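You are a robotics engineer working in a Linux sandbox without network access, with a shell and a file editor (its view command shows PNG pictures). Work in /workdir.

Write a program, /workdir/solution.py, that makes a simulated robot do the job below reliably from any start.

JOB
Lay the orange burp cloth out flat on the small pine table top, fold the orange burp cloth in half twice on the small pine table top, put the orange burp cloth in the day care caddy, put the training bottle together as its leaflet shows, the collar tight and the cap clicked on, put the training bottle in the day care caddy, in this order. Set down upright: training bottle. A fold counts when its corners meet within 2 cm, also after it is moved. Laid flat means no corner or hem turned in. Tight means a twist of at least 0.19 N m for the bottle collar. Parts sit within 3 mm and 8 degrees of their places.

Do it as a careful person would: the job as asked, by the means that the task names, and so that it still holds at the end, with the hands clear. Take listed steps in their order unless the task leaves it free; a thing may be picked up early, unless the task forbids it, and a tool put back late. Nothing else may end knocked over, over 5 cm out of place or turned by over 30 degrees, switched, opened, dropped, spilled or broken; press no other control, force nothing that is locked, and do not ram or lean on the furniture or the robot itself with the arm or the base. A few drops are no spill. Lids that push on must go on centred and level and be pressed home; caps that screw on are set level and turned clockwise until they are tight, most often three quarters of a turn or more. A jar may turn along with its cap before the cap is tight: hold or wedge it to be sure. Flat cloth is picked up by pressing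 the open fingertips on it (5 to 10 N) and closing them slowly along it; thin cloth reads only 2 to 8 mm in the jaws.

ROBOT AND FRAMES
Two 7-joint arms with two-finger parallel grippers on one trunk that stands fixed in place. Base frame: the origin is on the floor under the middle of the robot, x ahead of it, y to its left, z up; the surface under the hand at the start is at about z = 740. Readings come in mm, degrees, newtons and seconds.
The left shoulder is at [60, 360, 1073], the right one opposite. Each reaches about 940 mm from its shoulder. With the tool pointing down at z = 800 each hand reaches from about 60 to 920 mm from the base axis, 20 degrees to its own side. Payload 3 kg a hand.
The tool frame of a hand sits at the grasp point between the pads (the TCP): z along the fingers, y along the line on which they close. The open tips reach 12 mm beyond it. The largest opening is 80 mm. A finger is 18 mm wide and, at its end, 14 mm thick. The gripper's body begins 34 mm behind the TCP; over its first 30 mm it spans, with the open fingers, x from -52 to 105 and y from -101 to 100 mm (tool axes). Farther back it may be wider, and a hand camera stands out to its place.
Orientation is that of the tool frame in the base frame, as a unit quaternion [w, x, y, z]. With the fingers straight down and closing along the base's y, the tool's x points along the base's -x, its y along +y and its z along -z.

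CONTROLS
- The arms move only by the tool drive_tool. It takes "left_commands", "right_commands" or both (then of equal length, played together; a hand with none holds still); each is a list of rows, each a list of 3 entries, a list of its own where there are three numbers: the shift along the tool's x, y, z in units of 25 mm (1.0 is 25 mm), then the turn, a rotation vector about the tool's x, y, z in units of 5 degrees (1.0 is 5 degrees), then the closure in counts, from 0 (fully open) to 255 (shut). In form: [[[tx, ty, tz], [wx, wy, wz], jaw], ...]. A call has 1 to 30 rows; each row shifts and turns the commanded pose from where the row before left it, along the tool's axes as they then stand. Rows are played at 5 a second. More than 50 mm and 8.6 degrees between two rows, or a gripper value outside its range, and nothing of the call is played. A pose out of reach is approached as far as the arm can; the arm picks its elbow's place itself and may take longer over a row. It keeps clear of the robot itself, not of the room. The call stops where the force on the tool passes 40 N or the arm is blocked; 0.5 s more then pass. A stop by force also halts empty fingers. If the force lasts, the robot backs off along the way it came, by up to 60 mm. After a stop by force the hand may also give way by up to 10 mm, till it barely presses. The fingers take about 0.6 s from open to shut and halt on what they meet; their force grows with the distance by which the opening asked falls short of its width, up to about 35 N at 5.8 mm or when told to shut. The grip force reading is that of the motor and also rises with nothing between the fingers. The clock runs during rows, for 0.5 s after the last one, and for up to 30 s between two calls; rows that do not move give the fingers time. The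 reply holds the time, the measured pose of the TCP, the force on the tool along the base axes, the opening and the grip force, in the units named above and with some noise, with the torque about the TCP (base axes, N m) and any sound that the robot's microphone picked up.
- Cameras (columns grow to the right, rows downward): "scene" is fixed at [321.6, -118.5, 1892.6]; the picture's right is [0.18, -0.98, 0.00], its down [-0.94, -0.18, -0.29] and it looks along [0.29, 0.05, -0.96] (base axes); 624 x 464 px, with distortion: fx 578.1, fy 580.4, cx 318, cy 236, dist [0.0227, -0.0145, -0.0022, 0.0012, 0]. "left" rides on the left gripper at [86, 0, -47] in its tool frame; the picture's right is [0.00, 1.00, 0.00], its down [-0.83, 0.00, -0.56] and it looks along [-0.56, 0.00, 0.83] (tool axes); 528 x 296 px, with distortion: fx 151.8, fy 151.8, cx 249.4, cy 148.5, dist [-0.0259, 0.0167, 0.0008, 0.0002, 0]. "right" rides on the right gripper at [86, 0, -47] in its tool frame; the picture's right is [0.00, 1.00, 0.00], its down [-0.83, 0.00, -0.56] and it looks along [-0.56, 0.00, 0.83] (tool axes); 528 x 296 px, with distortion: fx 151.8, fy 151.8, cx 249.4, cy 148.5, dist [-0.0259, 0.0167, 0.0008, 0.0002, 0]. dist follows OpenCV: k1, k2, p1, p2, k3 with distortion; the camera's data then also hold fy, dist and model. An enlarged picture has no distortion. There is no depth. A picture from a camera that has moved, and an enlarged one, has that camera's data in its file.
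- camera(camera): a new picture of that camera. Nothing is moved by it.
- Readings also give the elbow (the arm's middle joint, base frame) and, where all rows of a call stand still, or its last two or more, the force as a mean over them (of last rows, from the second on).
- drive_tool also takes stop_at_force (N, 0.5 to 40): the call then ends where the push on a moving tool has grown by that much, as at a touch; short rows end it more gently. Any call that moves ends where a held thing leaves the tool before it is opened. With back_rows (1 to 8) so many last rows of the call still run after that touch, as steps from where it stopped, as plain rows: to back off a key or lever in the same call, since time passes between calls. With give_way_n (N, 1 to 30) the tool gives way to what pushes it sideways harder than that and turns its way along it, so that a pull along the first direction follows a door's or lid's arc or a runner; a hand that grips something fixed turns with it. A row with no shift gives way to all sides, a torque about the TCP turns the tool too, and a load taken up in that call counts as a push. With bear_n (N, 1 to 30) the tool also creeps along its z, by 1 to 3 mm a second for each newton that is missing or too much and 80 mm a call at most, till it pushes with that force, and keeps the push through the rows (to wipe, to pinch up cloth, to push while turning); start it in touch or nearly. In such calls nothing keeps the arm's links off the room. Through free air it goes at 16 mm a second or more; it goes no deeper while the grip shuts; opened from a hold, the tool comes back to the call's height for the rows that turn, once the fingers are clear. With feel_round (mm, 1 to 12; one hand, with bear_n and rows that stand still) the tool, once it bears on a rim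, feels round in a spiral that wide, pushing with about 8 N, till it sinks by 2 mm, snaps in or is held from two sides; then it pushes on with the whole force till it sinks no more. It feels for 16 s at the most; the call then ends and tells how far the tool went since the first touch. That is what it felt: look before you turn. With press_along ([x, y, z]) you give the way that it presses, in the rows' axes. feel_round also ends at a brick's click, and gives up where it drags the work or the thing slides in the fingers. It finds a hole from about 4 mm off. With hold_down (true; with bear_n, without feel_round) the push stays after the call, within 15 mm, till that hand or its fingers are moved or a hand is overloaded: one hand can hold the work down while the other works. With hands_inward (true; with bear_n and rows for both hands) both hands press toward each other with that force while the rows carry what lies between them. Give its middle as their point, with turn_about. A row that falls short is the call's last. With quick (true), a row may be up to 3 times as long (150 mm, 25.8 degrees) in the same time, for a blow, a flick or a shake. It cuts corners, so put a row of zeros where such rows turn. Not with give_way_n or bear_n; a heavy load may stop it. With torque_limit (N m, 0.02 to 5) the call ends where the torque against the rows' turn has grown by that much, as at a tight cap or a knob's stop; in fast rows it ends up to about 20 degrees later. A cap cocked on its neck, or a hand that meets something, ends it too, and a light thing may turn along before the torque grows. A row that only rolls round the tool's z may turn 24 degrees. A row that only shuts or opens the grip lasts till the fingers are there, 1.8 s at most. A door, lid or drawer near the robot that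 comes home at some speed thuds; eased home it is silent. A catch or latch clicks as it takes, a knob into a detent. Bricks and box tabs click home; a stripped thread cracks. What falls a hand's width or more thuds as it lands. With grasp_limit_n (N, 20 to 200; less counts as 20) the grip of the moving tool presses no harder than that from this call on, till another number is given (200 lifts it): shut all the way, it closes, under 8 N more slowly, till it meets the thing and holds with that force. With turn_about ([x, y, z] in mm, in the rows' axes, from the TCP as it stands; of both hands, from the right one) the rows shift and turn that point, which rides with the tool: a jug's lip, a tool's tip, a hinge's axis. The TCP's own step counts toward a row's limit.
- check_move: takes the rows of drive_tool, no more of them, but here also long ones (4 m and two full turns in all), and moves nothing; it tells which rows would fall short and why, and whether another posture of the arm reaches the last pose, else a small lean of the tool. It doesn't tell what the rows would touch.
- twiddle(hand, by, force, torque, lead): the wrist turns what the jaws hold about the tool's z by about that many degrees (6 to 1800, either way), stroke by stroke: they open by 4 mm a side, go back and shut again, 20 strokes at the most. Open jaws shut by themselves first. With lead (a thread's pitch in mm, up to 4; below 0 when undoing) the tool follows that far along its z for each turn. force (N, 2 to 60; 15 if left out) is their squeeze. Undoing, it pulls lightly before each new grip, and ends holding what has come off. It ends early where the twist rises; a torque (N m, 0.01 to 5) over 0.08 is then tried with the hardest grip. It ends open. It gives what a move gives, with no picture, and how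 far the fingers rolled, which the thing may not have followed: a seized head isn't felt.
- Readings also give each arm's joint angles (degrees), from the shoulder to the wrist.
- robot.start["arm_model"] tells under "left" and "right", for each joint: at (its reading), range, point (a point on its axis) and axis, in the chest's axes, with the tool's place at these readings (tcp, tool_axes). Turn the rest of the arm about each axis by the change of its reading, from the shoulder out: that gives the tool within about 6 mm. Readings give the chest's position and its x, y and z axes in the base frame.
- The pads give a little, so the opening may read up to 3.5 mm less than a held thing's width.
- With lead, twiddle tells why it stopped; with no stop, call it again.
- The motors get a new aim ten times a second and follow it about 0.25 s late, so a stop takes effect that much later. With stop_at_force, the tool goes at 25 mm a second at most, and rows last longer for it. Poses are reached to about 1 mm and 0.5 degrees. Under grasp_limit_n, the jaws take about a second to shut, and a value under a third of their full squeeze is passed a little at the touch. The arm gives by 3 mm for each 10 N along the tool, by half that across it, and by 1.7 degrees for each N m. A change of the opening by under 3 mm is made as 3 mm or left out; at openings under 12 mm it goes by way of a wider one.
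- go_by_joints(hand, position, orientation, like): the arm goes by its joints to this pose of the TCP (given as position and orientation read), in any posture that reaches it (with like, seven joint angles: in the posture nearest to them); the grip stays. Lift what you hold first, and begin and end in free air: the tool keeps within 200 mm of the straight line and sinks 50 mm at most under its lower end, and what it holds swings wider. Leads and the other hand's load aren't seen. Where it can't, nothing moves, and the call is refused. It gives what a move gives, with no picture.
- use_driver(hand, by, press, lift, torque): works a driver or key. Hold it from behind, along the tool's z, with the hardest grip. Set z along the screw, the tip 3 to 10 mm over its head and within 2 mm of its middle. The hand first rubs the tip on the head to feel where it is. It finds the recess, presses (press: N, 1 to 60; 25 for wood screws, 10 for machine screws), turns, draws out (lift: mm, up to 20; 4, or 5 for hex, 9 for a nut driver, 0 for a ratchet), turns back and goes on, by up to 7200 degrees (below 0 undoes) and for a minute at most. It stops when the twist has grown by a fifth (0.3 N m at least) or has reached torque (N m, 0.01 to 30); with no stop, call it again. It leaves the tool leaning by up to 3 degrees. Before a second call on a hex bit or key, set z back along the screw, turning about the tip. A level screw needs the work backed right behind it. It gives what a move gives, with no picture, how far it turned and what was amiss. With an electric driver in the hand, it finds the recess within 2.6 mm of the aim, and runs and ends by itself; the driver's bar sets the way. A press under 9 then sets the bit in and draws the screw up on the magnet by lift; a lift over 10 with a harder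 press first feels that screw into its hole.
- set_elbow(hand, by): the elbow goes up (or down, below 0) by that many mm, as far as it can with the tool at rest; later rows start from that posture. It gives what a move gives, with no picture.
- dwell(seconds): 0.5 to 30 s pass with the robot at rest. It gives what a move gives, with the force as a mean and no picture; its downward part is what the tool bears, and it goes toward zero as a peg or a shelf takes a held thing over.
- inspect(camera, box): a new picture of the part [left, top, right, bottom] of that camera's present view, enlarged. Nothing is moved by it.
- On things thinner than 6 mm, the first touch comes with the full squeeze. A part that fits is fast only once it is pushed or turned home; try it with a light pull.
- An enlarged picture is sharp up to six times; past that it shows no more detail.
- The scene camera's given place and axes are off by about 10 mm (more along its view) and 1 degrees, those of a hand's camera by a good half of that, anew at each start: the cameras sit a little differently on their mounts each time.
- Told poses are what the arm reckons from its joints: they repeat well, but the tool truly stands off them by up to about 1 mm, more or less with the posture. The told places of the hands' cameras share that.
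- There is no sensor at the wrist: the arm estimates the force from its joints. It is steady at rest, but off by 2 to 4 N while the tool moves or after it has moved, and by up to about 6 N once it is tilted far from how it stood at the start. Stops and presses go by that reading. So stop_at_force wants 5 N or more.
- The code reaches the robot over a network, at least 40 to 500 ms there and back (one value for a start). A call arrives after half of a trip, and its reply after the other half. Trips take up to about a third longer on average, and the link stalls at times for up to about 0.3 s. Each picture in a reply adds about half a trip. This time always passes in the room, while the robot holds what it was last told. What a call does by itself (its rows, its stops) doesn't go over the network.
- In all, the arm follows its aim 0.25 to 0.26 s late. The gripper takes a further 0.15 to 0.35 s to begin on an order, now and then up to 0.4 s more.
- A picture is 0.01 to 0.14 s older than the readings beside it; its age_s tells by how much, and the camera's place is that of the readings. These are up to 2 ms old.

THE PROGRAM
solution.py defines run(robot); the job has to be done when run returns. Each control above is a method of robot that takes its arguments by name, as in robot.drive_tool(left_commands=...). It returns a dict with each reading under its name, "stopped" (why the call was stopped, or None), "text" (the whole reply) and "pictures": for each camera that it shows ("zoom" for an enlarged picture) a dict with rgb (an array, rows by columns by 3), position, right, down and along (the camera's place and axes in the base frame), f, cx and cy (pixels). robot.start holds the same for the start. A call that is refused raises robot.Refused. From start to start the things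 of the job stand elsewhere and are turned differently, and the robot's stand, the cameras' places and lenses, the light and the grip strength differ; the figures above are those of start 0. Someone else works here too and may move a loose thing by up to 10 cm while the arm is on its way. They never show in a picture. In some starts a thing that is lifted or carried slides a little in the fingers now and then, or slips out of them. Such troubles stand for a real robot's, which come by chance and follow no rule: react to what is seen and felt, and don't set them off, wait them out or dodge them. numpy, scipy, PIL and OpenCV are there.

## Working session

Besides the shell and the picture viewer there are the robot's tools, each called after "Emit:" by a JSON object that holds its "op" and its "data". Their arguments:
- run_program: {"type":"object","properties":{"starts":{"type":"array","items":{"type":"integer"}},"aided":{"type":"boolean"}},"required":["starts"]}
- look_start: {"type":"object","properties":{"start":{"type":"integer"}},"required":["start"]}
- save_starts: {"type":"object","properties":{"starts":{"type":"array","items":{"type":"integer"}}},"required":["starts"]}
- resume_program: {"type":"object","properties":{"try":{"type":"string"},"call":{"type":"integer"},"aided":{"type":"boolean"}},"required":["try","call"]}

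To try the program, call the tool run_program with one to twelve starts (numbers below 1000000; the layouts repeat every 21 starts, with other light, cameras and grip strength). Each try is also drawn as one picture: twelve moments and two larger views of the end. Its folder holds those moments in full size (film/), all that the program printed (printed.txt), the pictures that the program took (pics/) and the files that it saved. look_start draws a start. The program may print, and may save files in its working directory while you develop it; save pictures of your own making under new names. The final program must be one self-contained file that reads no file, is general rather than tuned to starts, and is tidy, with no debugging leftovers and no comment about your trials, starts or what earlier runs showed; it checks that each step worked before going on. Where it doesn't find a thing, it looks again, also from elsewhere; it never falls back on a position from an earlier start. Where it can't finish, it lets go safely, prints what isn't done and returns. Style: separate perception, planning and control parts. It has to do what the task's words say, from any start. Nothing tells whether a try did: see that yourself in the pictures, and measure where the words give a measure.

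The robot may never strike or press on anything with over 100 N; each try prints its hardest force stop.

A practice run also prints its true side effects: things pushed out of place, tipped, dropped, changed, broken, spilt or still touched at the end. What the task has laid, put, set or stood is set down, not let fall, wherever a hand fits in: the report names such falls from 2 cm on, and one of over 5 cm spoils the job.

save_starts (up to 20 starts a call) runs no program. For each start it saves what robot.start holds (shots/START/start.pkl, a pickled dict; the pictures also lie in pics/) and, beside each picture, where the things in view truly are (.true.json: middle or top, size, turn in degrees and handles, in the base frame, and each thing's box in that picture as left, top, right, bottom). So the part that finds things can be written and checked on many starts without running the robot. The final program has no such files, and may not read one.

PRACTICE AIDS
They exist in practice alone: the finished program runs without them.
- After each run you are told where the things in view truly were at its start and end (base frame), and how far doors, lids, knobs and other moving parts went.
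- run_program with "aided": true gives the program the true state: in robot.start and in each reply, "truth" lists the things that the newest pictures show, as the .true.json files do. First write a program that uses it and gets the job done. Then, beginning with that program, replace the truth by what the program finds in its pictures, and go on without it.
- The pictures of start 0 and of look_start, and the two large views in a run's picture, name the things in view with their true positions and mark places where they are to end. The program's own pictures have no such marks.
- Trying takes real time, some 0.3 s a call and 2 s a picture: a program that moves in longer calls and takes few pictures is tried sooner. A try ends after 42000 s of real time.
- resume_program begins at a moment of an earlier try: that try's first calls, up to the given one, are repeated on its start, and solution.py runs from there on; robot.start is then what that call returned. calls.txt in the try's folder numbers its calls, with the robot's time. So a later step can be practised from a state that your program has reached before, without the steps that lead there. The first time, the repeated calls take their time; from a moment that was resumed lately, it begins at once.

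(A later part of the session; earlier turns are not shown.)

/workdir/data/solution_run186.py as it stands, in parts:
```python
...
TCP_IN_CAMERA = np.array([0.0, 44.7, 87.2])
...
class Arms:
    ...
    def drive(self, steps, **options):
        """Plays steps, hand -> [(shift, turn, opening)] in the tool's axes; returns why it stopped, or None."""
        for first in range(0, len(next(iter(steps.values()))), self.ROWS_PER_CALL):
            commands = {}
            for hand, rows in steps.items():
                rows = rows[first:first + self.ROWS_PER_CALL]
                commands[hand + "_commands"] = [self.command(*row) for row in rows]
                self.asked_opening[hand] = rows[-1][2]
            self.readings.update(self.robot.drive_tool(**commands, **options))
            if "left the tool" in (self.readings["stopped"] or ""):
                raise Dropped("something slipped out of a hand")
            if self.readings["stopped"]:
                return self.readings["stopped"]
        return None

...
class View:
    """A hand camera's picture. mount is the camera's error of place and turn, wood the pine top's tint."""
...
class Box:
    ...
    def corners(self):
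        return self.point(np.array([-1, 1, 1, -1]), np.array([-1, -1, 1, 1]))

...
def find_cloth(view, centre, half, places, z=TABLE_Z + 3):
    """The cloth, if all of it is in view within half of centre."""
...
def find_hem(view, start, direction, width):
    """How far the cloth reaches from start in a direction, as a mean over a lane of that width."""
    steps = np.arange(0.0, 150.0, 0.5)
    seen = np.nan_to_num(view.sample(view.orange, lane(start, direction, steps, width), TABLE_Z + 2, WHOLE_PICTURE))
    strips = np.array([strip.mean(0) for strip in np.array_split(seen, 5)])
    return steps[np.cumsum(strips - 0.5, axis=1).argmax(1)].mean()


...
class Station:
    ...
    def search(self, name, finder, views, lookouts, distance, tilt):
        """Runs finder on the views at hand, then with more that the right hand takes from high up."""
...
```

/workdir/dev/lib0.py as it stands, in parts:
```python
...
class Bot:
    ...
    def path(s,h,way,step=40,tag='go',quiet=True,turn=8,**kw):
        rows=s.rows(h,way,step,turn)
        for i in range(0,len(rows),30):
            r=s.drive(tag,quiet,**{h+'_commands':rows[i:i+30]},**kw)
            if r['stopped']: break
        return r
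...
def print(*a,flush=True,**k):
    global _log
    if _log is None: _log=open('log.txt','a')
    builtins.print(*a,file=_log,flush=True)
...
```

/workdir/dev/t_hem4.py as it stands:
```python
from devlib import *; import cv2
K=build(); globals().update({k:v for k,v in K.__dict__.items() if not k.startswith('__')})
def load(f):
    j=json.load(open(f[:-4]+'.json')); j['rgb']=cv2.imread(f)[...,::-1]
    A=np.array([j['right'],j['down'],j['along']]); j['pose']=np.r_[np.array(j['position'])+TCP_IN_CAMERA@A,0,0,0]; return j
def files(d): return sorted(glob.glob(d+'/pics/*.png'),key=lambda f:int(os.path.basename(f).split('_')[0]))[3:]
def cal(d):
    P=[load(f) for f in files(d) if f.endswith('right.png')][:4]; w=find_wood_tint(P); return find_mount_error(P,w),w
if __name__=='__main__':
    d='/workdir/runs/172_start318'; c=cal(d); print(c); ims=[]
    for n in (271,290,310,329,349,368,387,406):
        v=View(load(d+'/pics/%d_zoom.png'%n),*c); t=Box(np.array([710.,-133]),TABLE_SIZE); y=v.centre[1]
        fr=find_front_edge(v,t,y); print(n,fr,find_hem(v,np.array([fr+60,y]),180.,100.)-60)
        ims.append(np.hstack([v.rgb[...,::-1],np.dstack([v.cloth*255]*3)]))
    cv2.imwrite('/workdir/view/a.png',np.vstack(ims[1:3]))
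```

Emit:
{"op": "run_program", "data": {"starts": [352,353,354,355,356,357,358,359,360,361,362,363]}}

```text
start 352: the program ran to its end; ended at 764 s after 506 calls; force stops 0; side effects: none; picture: runs/186_start352/film.png
truly, at the start (base frame, mm): orange burp cloth middle [563.0, -112.0, 751.0], its own corners [[468.0, -212.0, 741.0], [704.0, -277.0, 746.0], [660.0, -10.0, 741.0], [422.0, 53.0, 742.0]], 60% lying open; small pine table top top [710.0, -82.0, 740.0], turned 90.0 degrees; day caddy top [570.0, -395.0, 744.0], turned -90.0 degrees; training bottle middle [642.0, 142.0, 789.0], turned -60.0 degrees; name band middle [778.0, 101.0, 749.0], turned 35.0 degrees; handle ring middle [475.0, 240.0, 757.0], turned 166.0 degrees; air vent middle [464.0, 346.0, 751.0], turned 78.0 degrees; bottle nipple middle [476.0, 145.0, 758.0], turned 165.0 degrees; bottle collar middle [590.0, 269.0, 752.0], turned 18.0 degrees; travel cap middle [753.0, 310.0, 761.0], turned 30.0 degrees; day care caddy middle [570.0, -395.0, 770.0], turned -90.0 degrees; lemon bar middle [500.0, 483.0, 754.0], turned -89.0 degrees; chocolate chip blondie middle [610.0, 483.0, 754.0], turned -93.0 degrees; small baking sheet middle [555.0, 520.0, 746.0], turned -90.0 degrees
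truly, at the end (base frame, mm): orange burp cloth middle [577.0, -393.0, 747.0], its own corners [[488.0, -330.0, 745.0], [486.0, -333.0, 745.0], [485.0, -338.0, 747.0], [480.0, -332.0, 745.0]], 28% lying open; small pine table top top [710.0, -82.0, 740.0], turned 90.0 degrees; day caddy top [570.0, -395.0, 744.0], turned -90.0 degrees; training bottle middle [444.0, -396.0, 793.0], turned -180.0 degrees; name band middle [445.0, -396.0, 758.0], turned -136.0 degrees; handle ring middle [445.0, -396.0, 839.0], turned -7.0 degrees; bottle nipple middle [444.0, -396.0, 863.0], turned 49.0 degrees; bottle collar middle [444.0, -396.0, 842.0], turned -122.0 degrees; travel cap middle [444.0, -396.0, 869.0], turned -46.0 degrees; day care caddy middle [570.0, -395.0, 770.0], turned -90.0 degrees; lemon bar middle [500.0, 483.0, 754.0], turned -89.0 degrees; fudge brownie middle [500.0, 558.0, 754.0], turned -87.0 degrees; small baking sheet middle [555.0, 520.0, 746.0], turned -90.0 degrees; chocolate chip blondie middle [610.0, 483.0, 754.0], turned -93.0 degrees; raspberry bar middle [610.0, 558.0, 754.0], turned -91.0 degrees
truly, parts that move: brown pizza box right front ear turns from 90 (shut) to 0 (open) degrees: -0 at the start, -0 to -0 on the way, -0 at the end
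The job is done.

start 353: the program ran to its end; ended at 953 s after 593 calls; force stops 0; side effects: none; picture: runs/186_start353/film.png
truly, at the start (base frame, mm): orange burp cloth middle [599.0, -58.0, 751.0], its own corners [[517.0, -168.0, 741.0], [760.0, -204.0, 746.0], [682.0, 55.0, 741.0], [438.0, 88.0, 742.0]], 60% lying open; small pine table top top [710.0, -32.0, 740.0], turned 90.0 degrees; day caddy top [570.0, -345.0, 744.0], turned -90.0 degrees; training bottle middle [622.0, 214.0, 789.0], turned 67.0 degrees; name band middle [742.0, 233.0, 749.0], turned -68.0 degrees; handle ring middle [391.0, 377.0, 757.0], turned 31.0 degrees; air vent middle [411.0, 252.0, 751.0], turned -122.0 degrees; bottle nipple middle [876.0, 249.0, 758.0], turned -173.0 degrees; bottle collar middle [511.0, 201.0, 752.0], turned 62.0 degrees; travel cap middle [571.0, 375.0, 761.0], turned 60.0 degrees; day care caddy middle [570.0, -345.0, 770.0], turned -90.0 degrees; lemon bar middle [500.0, 533.0, 754.0], turned -89.0 degrees; chocolate chip blondie middle [610.0, 533.0, 754.0], turned -93.0 degrees; small baking sheet middle [555.0, 570.0, 746.0], turned -90.0 degrees; bottle leaflet middle [899.0, -71.0, 873.0], turned -85.0 degrees; fudge brownie middle [500.0, 608.0, 754.0], turned -87.0 degrees
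truly, at the end (base frame, mm): orange burp cloth middle [581.0, -344.0, 747.0], its own corners [[487.0, -286.0, 746.0], [488.0, -287.0, 745.0], [489.0, -290.0, 748.0], [486.0, -283.0, 747.0]], 27% lying open; small pine table top top [710.0, -32.0, 740.0], turned 90.0 degrees; day caddy top [570.0, -345.0, 744.0], turned -90.0 degrees; training bottle middle [446.0, -345.0, 793.0], turned -9.0 degrees; name band middle [447.0, -345.0, 758.0], turned -126.0 degrees; handle ring middle [446.0, -345.0, 839.0], turned 179.0 degrees; bottle collar middle [446.0, -345.0, 842.0], turned 113.0 degrees; travel cap middle [446.0, -345.0, 869.0], turned 27.0 degrees; day care caddy middle [570.0, -345.0, 770.0], turned -90.0 degrees; lemon bar middle [500.0, 533.0, 754.0], turned -89.0 degrees; fudge brownie middle [500.0, 608.0, 754.0], turned -87.0 degrees; chocolate chip blondie middle [610.0, 533.0, 754.0], turned -93.0 degrees; small baking sheet middle [555.0, 570.0, 746.0], turned -90.0 degrees
The job is done.

start 354: the program ran to its end; ended at 1061 s after 659 calls; force stops 0; side effects: none; picture: runs/186_start354/film.png
truly, at the start (base frame, mm): orange burp cloth middle [413.0, -73.0, 751.0], its own corners [[318.0, -172.0, 741.0], [556.0, -235.0, 745.0], [509.0, 31.0, 741.0], [269.0, 91.0, 742.0]], 60% lying open; small pine table top top [610.0, -83.0, 740.0], turned 90.0 degrees; day caddy top [470.0, -395.0, 744.0], turned -90.0 degrees; training bottle middle [541.0, 211.0, 789.0], turned -7.0 degrees; name band middle [765.0, 264.0, 749.0], turned -86.0 degrees; handle ring middle [308.0, 289.0, 757.0], turned 73.0 degrees; air vent middle [415.0, 146.0, 751.0], turned 150.0 degrees; bottle nipple middle [642.0, 163.0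, 758.0], turned -101.0 degrees; bottle collar middle [315.0, 158.0, 752.0], turned -32.0 degrees; travel cap middle [793.0, 166.0, 761.0], turned 102.0 degrees; bottle leaflet middle [794.0, -157.0, 873.0], turned -96.0 degrees; day care caddy middle [470.0, -395.0, 770.0], turned -90.0 degrees; chocolate chip blondie middle [510.0, 483.0, 754.0], turned -93.0 degrees; lemon bar middle [400.0, 483.0, 754.0], turned -89.0 degrees; small baking sheet middle [455.0, 520.0, 746.0], turned -90.0 degrees
truly, at the end (base frame, mm): orange burp cloth middle [480.0, -394.0, 747.0], its own corners [[388.0, -332.0, 746.0], [387.0, -334.0, 745.0], [391.0, -335.0, 748.0], [388.0, -331.0, 748.0]], 26% lying open; small pine table top top [610.0, -83.0, 740.0], turned 90.0 degrees; day caddy top [470.0, -395.0, 744.0], turned -90.0 degrees; training bottle middle [344.0, -397.0, 793.0], turned -106.0 degrees; name band middle [344.0, -397.0, 758.0], turned 177.0 degrees; handle ring middle [344.0, -397.0, 839.0], turned -4.0 degrees; air vent middle [343.0, -397.0, 843.0], turned 51.0 degrees; bottle collar middle [344.0, -397.0, 842.0], turned 89.0 degrees; travel cap middle [344.0, -397.0, 869.0], turned 52.0 degrees; lemon bar middle [400.0, 483.0, 754.0], turned -89.0 degrees; day care caddy middle [470.0, -395.0, 770.0], turned -90.0 degrees; chocolate chip blondie middle [510.0, 483.0, 754.0], turned -93.0 degrees; small baking sheet middle [455.0, 520.0, 746.0], turned -90.0 degrees; fudge brownie middle [400.0, 558.0, 754.0], turned -87.0 degrees; bottle leaflet middle [794.0, -157.0, 873.0], turned -96.0 degrees; raspberry bar middle [510.0, 558.0, 754.0], turned -91.0 degrees
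truly, parts that move: brown pizza box inner wall turns from 90 (shut) to 0 (open) degrees: -0 at the start, -0 to -0 on the way, -0 at the end
The job is done.

start 355: the program ran to its end; ended at 996 s after 621 calls; force stops 0; side effects: none; picture: runs/186_start355/film.png
truly, at the start (base frame, mm): orange burp cloth middle [588.0, -47.0, 751.0], its own corners [[495.0, -147.0, 741.0], [732.0, -209.0, 746.0], [683.0, 58.0, 741.0], [444.0, 117.0, 743.0]], 60% lying open; small pine table top top [710.0, -83.0, 740.0], turned 90.0 degrees; day caddy top [570.0, -395.0, 744.0], turned -90.0 degrees; training bottle middle [528.0, 190.0, 789.0], turned -166.0 degrees; name band middle [654.0, 95.0, 749.0], turned 82.0 degrees; handle ring middle [398.0, 199.0, 757.0], turned -121.0 degrees; air vent middle [493.0, 342.0, 751.0], turned -48.0 degrees; bottle nipple middle [623.0, 209.0, 758.0], turned -128.0 degrees; bottle collar middle [608.0, 298.0, 752.0], turned 83.0 degrees; travel cap middle [765.0, 359.0, 761.0], turned 167.0 degrees; lemon bar middle [500.0, 483.0, 754.0], turned -89.0 degrees; chocolate chip blondie middle [610.0, 483.0, 754.0], turned -93.0 degrees; small baking sheet middle [555.0, 520.0, 746.0], turned -90.0 degrees; day care caddy middle [570.0, -395.0, 770.0], turned -90.0 degrees; fudge brownie middle [500.0, 558.0, 754.0], turned -87.0 degrees; raspberry bar middle [610.0, 558.0, 754.0], turned -91.0 degrees
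truly, at the end (base frame, mm): orange burp cloth middle [581.0, -394.0, 746.0], its own corners [[486.0, -335.0, 745.0], [486.0, -337.0, 745.0], [492.0, -337.0, 748.0], [487.0, -332.0, 747.0]], 27% lying open; small pine table top top [710.0, -83.0, 740.0], turned 90.0 degrees; day caddy top [570.0, -395.0, 744.0], turned -90.0 degrees; training bottle middle [446.0, -396.0, 793.0], turned 93.0 degrees; name band middle [446.0, -396.0, 758.0], turned 13.0 degrees; handle ring middle [446.0, -396.0, 839.0], turned 176.0 degrees; bottle nipple middle [446.0, -396.0, 863.0], turned 130.0 degrees; bottle collar middle [446.0, -396.0, 842.0], turned -89.0 degrees; travel cap middle [446.0, -396.0, 869.0], turned 111.0 degrees; day care caddy middle [570.0, -395.0, 770.0], turned -90.0 degrees; lemon bar middle [500.0, 483.0, 754.0], turned -89.0 degrees; fudge brownie middle [500.0, 558.0, 754.0], turned -87.0 degrees; small baking sheet middle [555.0, 520.0, 746.0], turned -90.0 degrees; chocolate chip blondie middle [610.0, 483.0, 754.0], turned -93.0 degrees; raspberry bar middle [610.0, 558.0, 754.0], turned -91.0 degrees
The job is done.

start 356: the program ran to its end; ended at 781 s after 491 calls; force stops 0; side effects: none; picture: runs/186_start356/film.png
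truly, at the start (base frame, mm): orange burp cloth middle [495.0, -149.0, 751.0], its own corners [[394.0, -242.0, 741.0], [629.0, -319.0, 744.0], [597.0, -52.0, 741.0], [361.0, 22.0, 742.0]], 61% lying open; small pine table top top [660.0, -132.0, 740.0], turned 90.0 degrees; day caddy top [520.0, -445.0, 744.0], turned -90.0 degrees; training bottle middle [530.0, 114.0, 789.0], turned 40.0 degrees; name band middle [636.0, 302.0, 749.0], turned -3.0 degrees; handle ring middle [411.0, 173.0, 757.0], turned 125.0 degrees; air vent middle [464.0, 328.0, 751.0], turned 32.0 degrees; bottle nipple middle [535.0, 223.0, 758.0], turned 61.0 degrees; bottle collar middle [640.0, 193.0, 752.0], turned 113.0 degrees; travel cap middle [796.0, 252.0, 761.0], turned 17.0 degrees; day care caddy middle [520.0, -445.0, 770.0], turned -90.0 degrees; chocolate chip blondie middle [560.0, 433.0, 754.0], turned -93.0 degrees; bottle leaflet middle [848.0, -186.0, 873.0], turned -99.0 degrees; lemon bar middle [450.0, 433.0, 754.0], turned -89.0 degrees; small baking sheet middle [505.0, 470.0, 746.0], turned -90.0 degrees; raspberry bar middle [560.0, 508.0, 754.0], turned -91.0 degrees
truly, at the end (base frame, mm): orange burp cloth middle [529.0, -443.0, 747.0], its own corners [[439.0, -383.0, 745.0], [436.0, -387.0, 745.0], [442.0, -385.0, 747.0], [437.0, -379.0, 746.0]], 26% lying open; small pine table top top [660.0, -132.0, 740.0], turned 90.0 degrees; day caddy top [520.0, -445.0, 744.0], turned -90.0 degrees; training bottle middle [489.0, 4.0, 789.0], turned -134.0 degrees; name band middle [489.0, 4.0, 754.0], turned 0.0 degrees; handle ring middle [489.0, 4.0, 835.0], turned -89.0 degrees; bottle nipple middle [489.0, 3.0, 859.0], turned -125.0 degrees; bottle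 collar middle [489.0, 4.0, 838.0], turned -96.0 degrees; travel cap middle [796.0, 252.0, 761.0], turned 17.0 degrees; lemon bar middle [450.0, 433.0, 754.0], turned -89.0 degrees; fudge brownie middle [450.0, 508.0, 754.0], turned -87.0 degrees; day care caddy middle [520.0, -445.0, 770.0], turned -90.0 degrees; small baking sheet middle [505.0, 470.0, 746.0], turned -90.0 degrees; chocolate chip blondie middle [560.0, 433.0, 754.0], turned -93.0 degrees; raspberry bar middle [560.0, 508.0, 754.0], turned -91.0 degrees; bottle leaflet middle [848.0, -186.0, 873.0], turned -99.0 degrees
truly, parts that move: brown pizza box inner wall turns from 90 (shut) to 0 (open) degrees: -0 at the start, -0 to -0 on the way, -0 at the end
Stopped: the collar has jammed on its thread.
Not done: put the bottle together; put the bottle in the caddy.

start 357: the program ran to its end; ended at 951 s after 601 calls; force stops 0; side effects: none; picture: runs/186_start357/film.png
truly, at the start (base frame, mm): orange burp cloth middle [529.0, -68.0, 751.0], its own corners [[441.0, -174.0, 741.0], [679.0, -225.0, 745.0], [620.0, 39.0, 741.0], [379.0, 89.0, 742.0]], 60% lying open; small pine table top top [710.0, -83.0, 740.0], turned 90.0 degrees; day caddy top [570.0, -395.0, 744.0], turned -90.0 degrees; training bottle middle [588.0, 118.0, 789.0], turned 34.0 degrees; name band middle [740.0, 122.0, 749.0], turned 53.0 degrees; handle ring middle [458.0, 171.0, 757.0], turned 69.0 degrees; air vent middle [418.0, 339.0, 751.0], turned -42.0 degrees; bottle nipple middle [567.0, 296.0, 758.0], turned 58.0 degrees; bottle collar middle [659.0, 233.0, 752.0], turned 110.0 degrees; travel cap middle [829.0, 279.0, 761.0], turned -152.0 degrees; day care caddy middle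 [570.0, -395.0, 770.0], turned -90.0 degrees; chocolate chip blondie middle [610.0, 483.0, 754.0], turned -93.0 degrees; lemon bar middle [500.0, 483.0, 754.0], turned -89.0 degrees; small baking sheet middle [555.0, 520.0, 746.0], turned -90.0 degrees; raspberry bar middle [610.0, 558.0, 754.0], turned -91.0 degrees
truly, at the end (base frame, mm): orange burp cloth middle [579.0, -398.0, 747.0], its own corners [[489.0, -338.0, 745.0], [487.0, -339.0, 745.0], [492.0, -337.0, 747.0], [487.0, -334.0, 746.0]], 26% lying open; small pine table top top [710.0, -83.0, 740.0], turned 90.0 degrees; day caddy top [570.0, -395.0, 744.0], turned -90.0 degrees; training bottle middle [446.0, -398.0, 793.0], turned -62.0 degrees; name band middle [446.0, -398.0, 758.0], turned -98.0 degrees; handle ring middle [446.0, -398.0, 839.0], turned -4.0 degrees; bottle collar middle [446.0, -398.0, 842.0], turned -15.0 degrees; travel cap middle [446.0, -398.0, 870.0], turned 143.0 degrees; day care caddy middle [570.0, -395.0, 770.0], turned -90.0 degrees; lemon bar middle [500.0, 483.0, 754.0], turned -89.0 degrees; fudge brownie middle [500.0, 558.0, 754.0], turned -87.0 degrees; small baking sheet middle [555.0, 520.0, 746.0], turned -90.0 degrees; chocolate chip blondie middle [610.0, 483.0, 754.0], turned -93.0 degrees; raspberry bar middle [610.0, 558.0, 754.0], turned -91.0 degrees
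truly, parts that move: brown pizza box inner wall turns from 90 (shut) to 0 (open) degrees: -0 at the start, -0 to -0 on the way, -0 at the end; brown pizza box left front ear turns from 90 (shut) to 0 (open) degrees: -0 at the start, -0 to -0 on the way, -0 at the end; brown pizza box wall top turns from 90 (shut) to 0 (open) degrees: -0 at the start, -0 to -0 on the way, -0 at the end; brown pizza box front wall turns from 90 (shut) to 0 (open) degrees: -0 at the start, -0 to -0 on the way, -0 at the end
The job is done.

start 358: the program ran to its end; ended at 870 s after 526 calls; force stops 0; side effects: none; picture: runs/186_start358/film.png
truly, at the start (base frame, mm): orange burp cloth middle [664.0, -87.0, 751.0], its own corners [[559.0, -175.0, 741.0], [785.0, -267.0, 745.0], [772.0, 3.0, 741.0], [542.0, 93.0, 742.0]], 60% lying open; small pine table top top [760.0, -82.0, 740.0], turned 90.0 degrees; day caddy top [620.0, -395.0, 744.0], turned -90.0 degrees; training bottle middle [644.0, 123.0, 789.0], turned -90.0 degrees; name band middle [821.0, 211.0, 749.0], turned -139.0 degrees; handle ring middle [440.0, 296.0, 757.0], turned -94.0 degrees; air vent middle [556.0, 187.0, 751.0], turned -126.0 degrees; bottle nipple middle [464.0, 176.0, 758.0], turned -54.0 degrees; bottle collar middle [561.0, 299.0, 752.0], turned -146.0 degrees; travel cap middle [712.0, 297.0, 761.0], turned -85.0 degrees; day care caddy middle [620.0, -395.0, 770.0], turned -90.0 degrees; lemon bar middle [550.0, 483.0, 754.0], turned -89.0 degrees; bottle leaflet middle [953.0, -76.0, 873.0], turned -96.0 degrees; chocolate chip blondie middle [660.0, 483.0, 754.0], turned -93.0 degrees
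truly, at the end (base frame, mm): orange burp cloth middle [628.0, -396.0, 747.0], its own corners [[541.0, -337.0, 745.0], [538.0, -339.0, 745.0], [543.0, -329.0, 750.0], [530.0, -331.0, 747.0]], 28% lying open; small pine table top top [760.0, -82.0, 740.0], turned 90.0 degrees; day caddy top [620.0, -395.0, 744.0], turned -90.0 degrees; training bottle middle [496.0, -396.0, 793.0], turned 137.0 degrees; name band middle [495.0, -397.0, 758.0], turned 97.0 degrees; handle ring middle [495.0, -396.0, 839.0], turned 3.0 degrees; air vent middle [495.0, -396.0, 843.0], turned 114.0 degrees; bottle nipple middle [495.0, -396.0, 863.0], turned 175.0 degrees; bottle collar middle [496.0, -396.0, 842.0], turned 22.0 degrees; travel cap middle [496.0, -396.0, 869.0], turned -171.0 degrees; day care caddy middle [620.0, -395.0, 770.0], turned -90.0 degrees; lemon bar middle [550.0, 483.0, 754.0], turned -89.0 degrees; fudge brownie middle [550.0, 558.0, 754.0], turned -87.0 degrees; small baking sheet middle [605.0, 520.0, 746.0], turned -90.0 degrees; chocolate chip blondie middle [660.0, 483.0, 754.0], turned -93.0 degrees
The job is done.

start 359: the program ran to its end; ended at 839 s after 547 calls; force stops 0; side effects: none; picture: runs/186_start359/film.png
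truly, at the start (base frame, mm): orange burp cloth middle [690.0, 0.0, 751.0], its own corners [[612.0, -114.0, 741.0], [857.0, -139.0, 746.0], [768.0, 117.0, 741.0], [522.0, 138.0, 742.0]], 60% lying open; small pine table top top [810.0, -33.0, 740.0], turned 90.0 degrees; day caddy top [670.0, -345.0, 744.0], turned -90.0 degrees; training bottle middle [731.0, 284.0, 789.0], turned -76.0 degrees; name band middle [779.0, 173.0, 749.0], turned -108.0 degrees; handle ring middle [498.0, 272.0, 757.0], turned -50.0 degrees; air vent middle [686.0, 386.0, 751.0], turned -135.0 degrees; bottle nipple middle [822.0, 291.0, 758.0], turned -51.0 degrees; bottle collar middle [635.0, 175.0, 752.0], turned 114.0 degrees; travel cap middle [545.0, 410.0, 761.0], turned -78.0 degrees; day care caddy middle [670.0, -345.0, 770.0], turned -90.0 degrees; lemon bar middle [600.0, 532.0, 754.0], turned -89.0 degrees; bottle leaflet middle [992.0, -47.0, 873.0], turned -82.0 degrees
truly, at the end (base frame, mm): orange burp cloth middle [678.0, -342.0, 746.0], its own corners [[584.0, -282.0, 745.0], [583.0, -283.0, 745.0], [590.0, -285.0, 749.0], [584.0, -282.0, 748.0]], 27% lying open; small pine table top top [810.0, -33.0, 740.0], turned 90.0 degrees; day caddy top [670.0, -345.0, 744.0], turned -90.0 degrees; training bottle middle [546.0, -347.0, 793.0], turned -172.0 degrees; name band middle [546.0, -348.0, 758.0], turned 44.0 degrees; handle ring middle [546.0, -347.0, 839.0], turned 178.0 degrees; bottle collar middle [546.0, -347.0, 842.0], turned -39.0 degrees; travel cap middle [546.0, -347.0, 869.0], turned -137.0 degrees; day care caddy middle [670.0, -345.0, 770.0], turned -90.0 degrees; lemon bar middle [600.0, 532.0, 754.0], turned -89.0 degrees
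The job is done.

start 360: the program ran to its end; ended at 1020 s after 575 calls; force stops 0; side effects: none; picture: runs/186_start360/film.png
truly, at the start (base frame, mm): orange burp cloth middle [606.0, -146.0, 751.0], its own corners [[528.0, -259.0, 741.0], [770.0, -289.0, 746.0], [686.0, -31.0, 741.0], [441.0, -4.0, 742.0]], 60% lying open; small pine table top top [710.0, -133.0, 740.0], turned 90.0 degrees; day caddy top [570.0, -445.0, 744.0], turned -90.0 degrees; training bottle middle [756.0, 320.0, 789.0], turned 176.0 degrees; name band middle [693.0, 62.0, 749.0], turned -1.0 degrees; handle ring middle [422.0, 105.0, 757.0], turned 21.0 degrees; air vent middle [541.0, 259.0, 751.0], turned 96.0 degrees; bottle nipple middle [579.0, 53.0, 758.0], turned 32.0 degrees; bottle collar middle [608.0, 163.0, 752.0], turned 122.0 degrees; travel cap middle [701.0, 217.0, 761.0], turned -115.0 degrees; chocolate chip blondie middle [610.0, 432.0, 754.0], turned -93.0 degrees; lemon bar middle [500.0, 432.0, 754.0], turned -89.0 degrees; small baking sheet middle [555.0, 470.0, 746.0], turned -90.0 degrees; day care caddy middle [570.0, -445.0, 770.0], turned -90.0 degrees; raspberry bar middle [610.0, 507.0, 754.0], turned -91.0 degrees; fudge brownie middle [500.0, 507.0, 754.0], turned -87.0 degrees
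truly, at the end (base frame, mm): orange burp cloth middle [580.0, -448.0, 747.0], its own corners [[489.0, -387.0, 745.0], [486.0, -395.0, 745.0], [493.0, -388.0, 749.0], [486.0, -384.0, 747.0]], 26% lying open; small pine table top top [710.0, -133.0, 740.0], turned 90.0 degrees; day caddy top [570.0, -445.0, 744.0], turned -90.0 degrees; training bottle middle [443.0, -448.0, 793.0], turned 64.0 degrees; name band middle [444.0, -448.0, 758.0], turned -69.0 degrees; handle ring middle [443.0, -449.0, 839.0], turned 178.0 degrees; bottle nipple middle [443.0, -449.0, 863.0], turned -69.0 degrees; bottle collar middle [443.0, -448.0, 842.0], turned -73.0 degrees; travel cap middle [443.0, -448.0, 870.0], turned -179.0 degrees; lemon bar middle [500.0, 432.0, 754.0], turned -89.0 degrees; day care caddy middle [570.0, -445.0, 770.0], turned -90.0 degrees; fudge brownie middle [500.0, 507.0, 754.0], turned -87.0 degrees; small baking sheet middle [555.0, 470.0, 746.0], turned -90.0 degrees; chocolate chip blondie middle [610.0, 432.0, 754.0], turned -93.0 degrees; raspberry bar middle [610.0, 507.0, 754.0], turned -91.0 degrees
truly, parts that move: brown pizza box inner wall turns from 90 (shut) to 0 (open) degrees: -0 at the start, -0 to -0 on the way, -0 at the end
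The job is done.

start 361: the program ran to its end; ended at 992 s after 565 calls; force stops 0; side effects: none; picture: runs/186_start361/film.png
truly, at the start (base frame, mm): orange burp cloth middle [623.0, -40.0, 751.0], its own corners [[555.0, -160.0, 741.0], [800.0, -166.0, 746.0], [693.0, 82.0, 741.0], [446.0, 86.0, 742.0]], 61% lying open; small pine table top top [760.0, -33.0, 740.0], turned 90.0 degrees; day caddy top [620.0, -345.0, 744.0], turned -90.0 degrees; training bottle middle [842.0, 303.0, 789.0], turned -81.0 degrees; name band middle [763.0, 166.0, 749.0], turned 35.0 degrees; handle ring middle [642.0, 328.0, 757.0], turned -68.0 degrees; air vent middle [482.0, 306.0, 751.0], turned 101.0 degrees; bottle nipple middle [440.0, 165.0, 758.0], turned -83.0 degrees; bottle collar middle [658.0, 169.0, 752.0], turned 126.0 degrees; travel cap middle [746.0, 332.0, 761.0], turned -84.0 degrees; lemon bar middle [550.0, 532.0, 754.0], turned -89.0 degrees; day care caddy middle [620.0, -345.0, 770.0], turned -90.0 degrees; chocolate chip blondie middle [660.0, 532.0, 754.0], turned -93.0 degrees; small baking sheet middle [605.0, 570.0, 746.0], turned -90.0 degrees; fudge brownie middle [550.0, 608.0, 754.0], turned -87.0 degrees; raspberry bar middle [660.0, 608.0, 754.0], turned -91.0 degrees
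truly, at the end (base frame, mm): orange burp cloth middle [629.0, -343.0, 746.0], its own corners [[535.0, -283.0, 745.0], [536.0, -282.0, 745.0], [540.0, -289.0, 749.0], [534.0, -284.0, 749.0]], 27% lying open; small pine table top top [760.0, -33.0, 740.0], turned 90.0 degrees; day caddy top [620.0, -345.0, 744.0], turned -90.0 degrees; training bottle middle [494.0, -349.0, 793.0], turned -172.0 degrees; name band middle [494.0, -349.0, 758.0], turned -49.0 degrees; handle ring middle [494.0, -349.0, 839.0], turned 178.0 degrees; bottle nipple middle [494.0, -349.0, 863.0], turned -177.0 degrees; bottle collar middle [494.0, -349.0, 842.0], turned 21.0 degrees; travel cap middle [494.0, -349.0, 869.0], turned -133.0 degrees; day care caddy middle [620.0, -345.0, 770.0], turned -90.0 degrees; lemon bar middle [550.0, 532.0, 754.0], turned -89.0 degrees; fudge brownie middle [550.0, 608.0, 754.0], turned -87.0 degrees; small baking sheet middle [605.0, 570.0, 746.0], turned -90.0 degrees
The job is done.

start 362: the program ran to its end; ended at 847 s after 521 calls; force stops 0; side effects: none; picture: runs/186_start362/film.png
truly, at the start (base frame, mm): orange burp cloth middle [485.0, -97.0, 751.0], its own corners [[389.0, -194.0, 741.0], [624.0, -265.0, 746.0], [583.0, 4.0, 741.0], [345.0, 69.0, 742.0]], 61% lying open; small pine table top top [610.0, -82.0, 740.0], turned 90.0 degrees; day caddy top [470.0, -395.0, 744.0], turned -90.0 degrees; training bottle middle [489.0, 293.0, 789.0], turned 127.0 degrees; name band middle [617.0, 69.0, 749.0], turned -101.0 degrees; handle ring middle [346.0, 198.0, 757.0], turned -93.0 degrees; air vent middle [348.0, 321.0, 751.0], turned 83.0 degrees; bottle nipple middle [476.0, 174.0, 758.0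], turned 34.0 degrees; bottle collar middle [698.0, 290.0, 752.0], turned -43.0 degrees; travel cap middle [695.0, 205.0, 761.0], turned -86.0 degrees; day care caddy middle [470.0, -395.0, 770.0], turned -90.0 degrees; chocolate chip blondie middle [510.0, 483.0, 754.0], turned -93.0 degrees; lemon bar middle [400.0, 483.0, 754.0], turned -89.0 degrees; small baking sheet middle [455.0, 520.0, 746.0], turned -90.0 degrees; raspberry bar middle [510.0, 558.0, 754.0], turned -91.0 degrees; bottle leaflet middle [849.0, 17.0, 873.0], turned -88.0 degrees
truly, at the end (base frame, mm): orange burp cloth middle [481.0, -394.0, 748.0], its own corners [[387.0, -328.0, 745.0], [387.0, -326.0, 745.0], [391.0, -347.0, 748.0], [388.0, -340.0, 747.0]], 27% lying open; small pine table top top [610.0, -82.0, 740.0], turned 90.0 degrees; day caddy top [470.0, -395.0, 744.0], turned -90.0 degrees; training bottle middle [346.0, -396.0, 793.0], turned 26.0 degrees; name band middle [346.0, -396.0, 758.0], turned 126.0 degrees; handle ring middle [346.0, -396.0, 839.0], turned 177.0 degrees; bottle nipple middle [346.0, -397.0, 863.0], turned -59.0 degrees; bottle collar middle [346.0, -396.0, 842.0], turned -164.0 degrees; travel cap middle [346.0, -396.0, 869.0], turned 127.0 degrees; lemon bar middle [400.0, 483.0, 754.0], turned -89.0 degrees; day care caddy middle [470.0, -395.0, 770.0], turned -90.0 degrees; chocolate chip blondie middle [510.0, 483.0, 754.0], turned -93.0 degrees; small baking sheet middle [455.0, 520.0, 746.0], turned -90.0 degrees; fudge brownie middle [400.0, 558.0, 754.0], turned -87.0 degrees; raspberry bar middle [510.0, 558.0, 754.0], turned -91.0 degrees
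truly, parts that move: brown pizza box inner wall turns from 90 (shut) to 0 (open) degrees: -0 at the start, -0 to -0 on the way, -0 at the end
The job is done.

start 363: the program ran to its end; ended at 977 s after 562 calls; force stops 0; side effects: none; picture: runs/186_start363/film.png
truly, at the start (base frame, mm): orange burp cloth middle [548.0, -111.0, 751.0], its own corners [[453.0, -210.0, 741.0], [689.0, -277.0, 746.0], [645.0, -9.0, 741.0], [406.0, 54.0, 742.0]], 60% lying open; small pine table top top [710.0, -82.0, 740.0], turned 90.0 degrees; day caddy top [570.0, -395.0, 744.0], turned -90.0 degrees; training bottle middle [638.0, 298.0, 789.0], turned 152.0 degrees; name band middle [759.0, 211.0, 749.0], turned 62.0 degrees; handle ring middle [455.0, 172.0, 757.0], turned 56.0 degrees; air vent middle [477.0, 317.0, 751.0], turned 66.0 degrees; bottle nipple middle [637.0, 177.0, 758.0], turned 46.0 degrees; bottle collar middle [741.0, 377.0, 752.0], turned 99.0 degrees; travel cap middle [741.0, 84.0, 761.0], turned -97.0 degrees; day care caddy middle [570.0, -395.0, 770.0], turned -90.0 degrees; chocolate chip blondie middle [610.0, 483.0, 754.0], turned -93.0 degrees; lemon bar middle [500.0, 483.0, 754.0], turned -89.0 degrees; small baking sheet middle [555.0, 520.0, 746.0], turned -90.0 degrees; raspberry bar middle [610.0, 558.0, 754.0], turned -91.0 degrees; fudge brownie middle [500.0, 558.0, 754.0], turned -87.0 degrees
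truly, at the end (base frame, mm): orange burp cloth middle [578.0, -396.0, 747.0], its own corners [[490.0, -335.0, 745.0], [487.0, -341.0, 745.0], [488.0, -335.0, 748.0], [484.0, -331.0, 747.0]], 28% lying open; small pine table top top [710.0, -82.0, 740.0], turned 90.0 degrees; day caddy top [570.0, -395.0, 744.0], turned -90.0 degrees; training bottle middle [444.0, -397.0, 793.0], turned 50.0 degrees; name band middle [444.0, -397.0, 758.0], turned -74.0 degrees; handle ring middle [445.0, -397.0, 839.0], turned -3.0 degrees; bottle nipple middle [445.0, -398.0, 863.0], turned -51.0 degrees; bottle collar middle [444.0, -397.0, 842.0], turned -17.0 degrees; travel cap middle [444.0, -397.0, 870.0], turned 178.0 degrees; day care caddy middle [570.0, -395.0, 770.0], turned -90.0 degrees; lemon bar middle [500.0, 483.0, 754.0], turned -89.0 degrees; fudge brownie middle [500.0, 558.0, 754.0], turned -87.0 degrees; small baking sheet middle [555.0, 520.0, 746.0], turned -90.0 degrees; chocolate chip blondie middle [610.0, 483.0, 754.0], turned -93.0 degrees; raspberry bar middle [610.0, 558.0, 754.0], turned -91.0 degrees
The job is done.
```

```bash
cd /workdir/dev; cat > foldpics.py <<'EOF'
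from t_hem4 import *
from PIL import Image,ImageDraw
def tcp(f):
    j=json.load(open(f[:-4]+'.json')); A=np.array([j['right'],j['down'],j['along']]); return np.array(j['position'])+TCP_IN_CAMERA@A
def stages(d):
    F=files(d); i=[k for k,f in enumerate(F) if f.endswith('zoom.png') and abs(tcp(f)[2]-842)<5 and tcp(f)[1]<20 and abs(json.load(open(f[:-4]+'.json'))['right'][0])>0.95][0]
    return F,i
if __name__=='__main__':
    F,i=stages('/workdir/runs/'+sys.argv[1]); sel=F[i+int(sys.argv[2]):i+int(sys.argv[3])]
    W=Image.new('RGB',(1600,225*((len(sel)+3)//4)))
    for k,f in enumerate(sel):
        im=Image.open(f).resize((398,223)); ImageDraw.Draw(im).text((3,3),os.path.basename(f),fill=(0,0,255)); W.paste(im,(k%4*400,k//4*225))
    W.save('/workdir/view/a.png')
EOF
python foldpics.py 186_start362 -8 12
```

```text
(no output)
```

View /workdir/view/a.png

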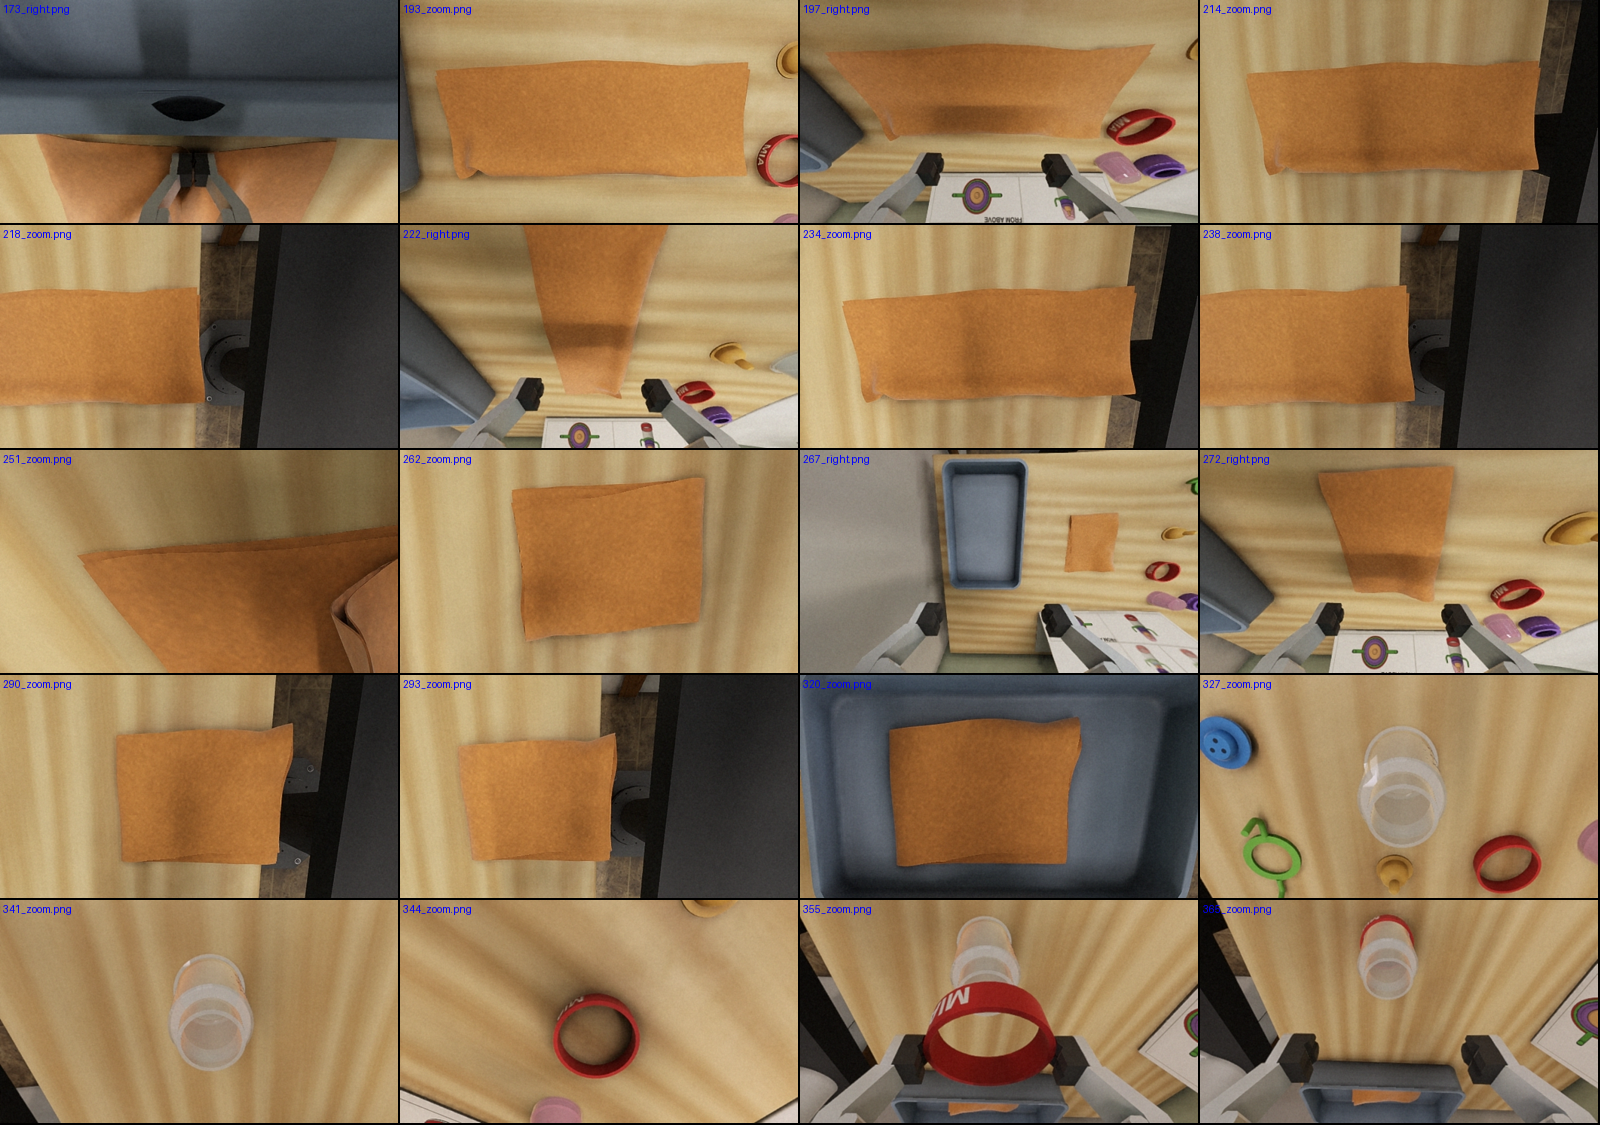

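```bash
cd /workdir/dev; cat > drawn3.py <<'EOF'
from foldpics import *; import re
END={352:(-330,-333,-338,-332),353:(-286,-287,-290,-283),354:(-332,-334,-335,-331),355:(-335,-337,-337,-332),356:(-383,-387,-385,-379),357:(-338,-339,-337,-334),358:(-337,-339,-329,-331),359:(-282,-283,-285,-282),360:(-387,-395,-388,-384),361:(-283,-282,-289,-284),362:(-328,-326,-347,-340),363:(-335,-341,-335,-331)}
rows=[]
for d in sorted(glob.glob('/workdir/runs/18[56]_*')):
    F,i=stages(d); c=cal(d); v0=View(load(F[i-2]),*c); cl=find_cloth(v0,v0.centre[:2],np.array([260,125.]),{}); v=View(load(F[i]),*c); k=cl.corners[1]
    dr=60-find_hem(v,k+[-60,14],0.,20.); side=30-find_hem(v,k+[-dr-14,30],-90.,20.); side0=30-find_hem(v0,k+[-14,30],-90.,20.)
    s='%s d %.1f side %.1f (%.1f) yaw %.1f dy %.0f'%(d[-3:],dr,side,side0,cl.box.yaw,k[1]-cl.corners[0,1])
    if os.path.exists(d+'/steps.log'):
        L=open(d+'/steps.log').read().split('\n'); e=[i for i,l in enumerate(L) if re.match(r'\d+ fold_again',l)][0]; b=[i for i in range(e) if re.match(r'\d+ scoop ',L[i])][-1]
        T=lambda l:np.array(json.loads(re.search(r'TRUE (\[\[.*?\]\])',l).group(1))); fc=lambda a,b:T([l for l in L[a:b] if 'find_cloth' in l][-1])
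        B,A,E=fc(0,b),fc(b,e),fc(e,None); end=-(E[2:,1].mean()-E[:2,1].mean())
        s+=' true %.1f fold err %.1f'%((A-B)[:2,1].mean(),A[2:,1].mean()-A[:2,1].mean())
    else: E=np.array(END[int(d[-3:])]); end=-(E[2:].mean()-E[:2].mean())
    print(s,'end %.1f'%end); rows.append((dr,side,k[1]-cl.corners[0,1],end))
A=np.array(rows); np.set_printoptions(precision=2)
for cols in ([],[1],[0],[0,1],[0,1,2]):
    X=np.c_[np.ones(len(A)),A[:,cols]]; w=np.linalg.lstsq(X,A[:,3],rcond=None)[0]; print(cols,w,(A[:,3]-X@w).std().round(2))
EOF
python drawn3.py
```

```text
333 d 5.2 side -3.2 (-3.7) yaw -0.8 dy 1 true 0.0 fold err -4.5 end -2.5
341 d 10.0 side -9.8 (-7.7) yaw 0.0 dy 11 true -1.0 fold err 4.5 end 6.0Traceback (most recent call last):
  File "/workdir/dev/drawn3.py", line 5, in <module>
    F,i=stages(d); c=cal(d); v0=View(load(F[i-2]),*c); cl=find_cloth(v0,v0.centre[:2],np.array([260,125.]),{}); v=View(load(F[i]),*c); k=cl.corners[1]
        ~~~~~~^^^
  File "/workdir/dev/foldpics.py", line 6, in stages
    F=files(d); i=[k for k,f in enumerate(F) if f.endswith('zoom.png') and abs(tcp(f)[2]-842)<5 and tcp(f)[1]<20 and abs(json.load(open(f[:-4]+'.json'))['right'][0])>0.95][0]
                  ~~~~~~~~~~~~~~~~~~~~~~~~~~~~~~~~~~~~~~~~~~~~~~~~~~~~~~~~~~~~~~~~~~~~~~~~~~~~~~~~~~~~~~~~~~~~~~~~~~~~~~~~~~~~~~~~~~~~~~~~~~~~~~~~~~~~~~~~~~~~~~~~~~~~~~~~~^^^
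IndexError: list index out of range
```

```bash
cd /workdir; tail -48 runs/186_start356/calls.txt | tr '\n' ';' | sed 's/drive_tool/d/g; s/ s / /g'; echo; for d in runs/168_*; do grep "torque_limit" $d/calls.log | awk '{printf "%s ", $0; print ""}' | sed -E 's/.*l\[28\] \[[^,]*, [^,]*, ([0-9.]*)\] F\[[^,]*, [^,]*, ([-0-9.]*)\] Tz([-0-9.]*) w([0-9.]*).*/\1 F\2 T\3 w\4/' | tr '\n' '|'; echo; done
```

```text
444 701.0 d;445 702.6 d;446 703.8 d;447 705.7 d;448 707.3 d;449 713.5 d;450 714.8 d;451 716.0 d;452 717.0 d;453 718.0 d;454 719.0 d;455 723.3 d;456 724.1 d;457 724.2 inspect;458 725.6 d;459 727.4 d;460 728.6 d;461 730.5 d;462 732.1 d;463 738.4 d;464 739.5 d;465 740.8 d;466 741.8 d;467 742.8 d;468 743.8 d;469 748.1 d;470 749.0 d;471 749.1 inspect;472 750.7 d;473 752.3 d;474 753.5 d;475 755.5 d;476 757.1 d;477 763.3 d;478 764.5 d;479 765.7 d;480 766.7 d;481 767.5 d;482 768.5 d;483 772.8 d;484 773.7 d;485 773.8 inspect;486 774.9 d;487 775.7 d;488 778.3 d;489 779.5 d;490 780.5 d;491 781.3 d;
856.5 F31.0 T0.03 w43.2|855.8 F31.5 T0.26 w42.4|
856.3 F28.9 T-0.09 w42.9|855.6 F28.5 T0.13 w44.0|
856.4 F31.5 T0.03 w43.8|855.4 F31.4 T0.18 w43.2|
856.8 F31.0 T0.07 w43.7|856.0 F30.8 T0.16 w42.6|
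856.7 F31.2 T0.12 w43.9|855.9 F29.4 T0.28 w42.8|

856.5 F28.6 T-0.09 w43.8|855.9 F29.4 T0.14 w42.6|
856.9 F29.7 T0.18 w43.7|856.0 F28.9 T0.52 w43.9|
856.6 F30.9 T0.04 w43.8|855.6 F29.9 T0.4 w42.7|
856.7 F29.5 T0.11 w42.8|855.9 F30.2 T0.16 w43.8|855.7 F29.9 T0.11 w43.0|
857.0 F29.7 T0.16 w42.6|855.8 F30.6 T0.47 w43.0|
857.2 F29.4 T-0.06 w43.1|856.3 F33.2 T0.29 w43.7|
```

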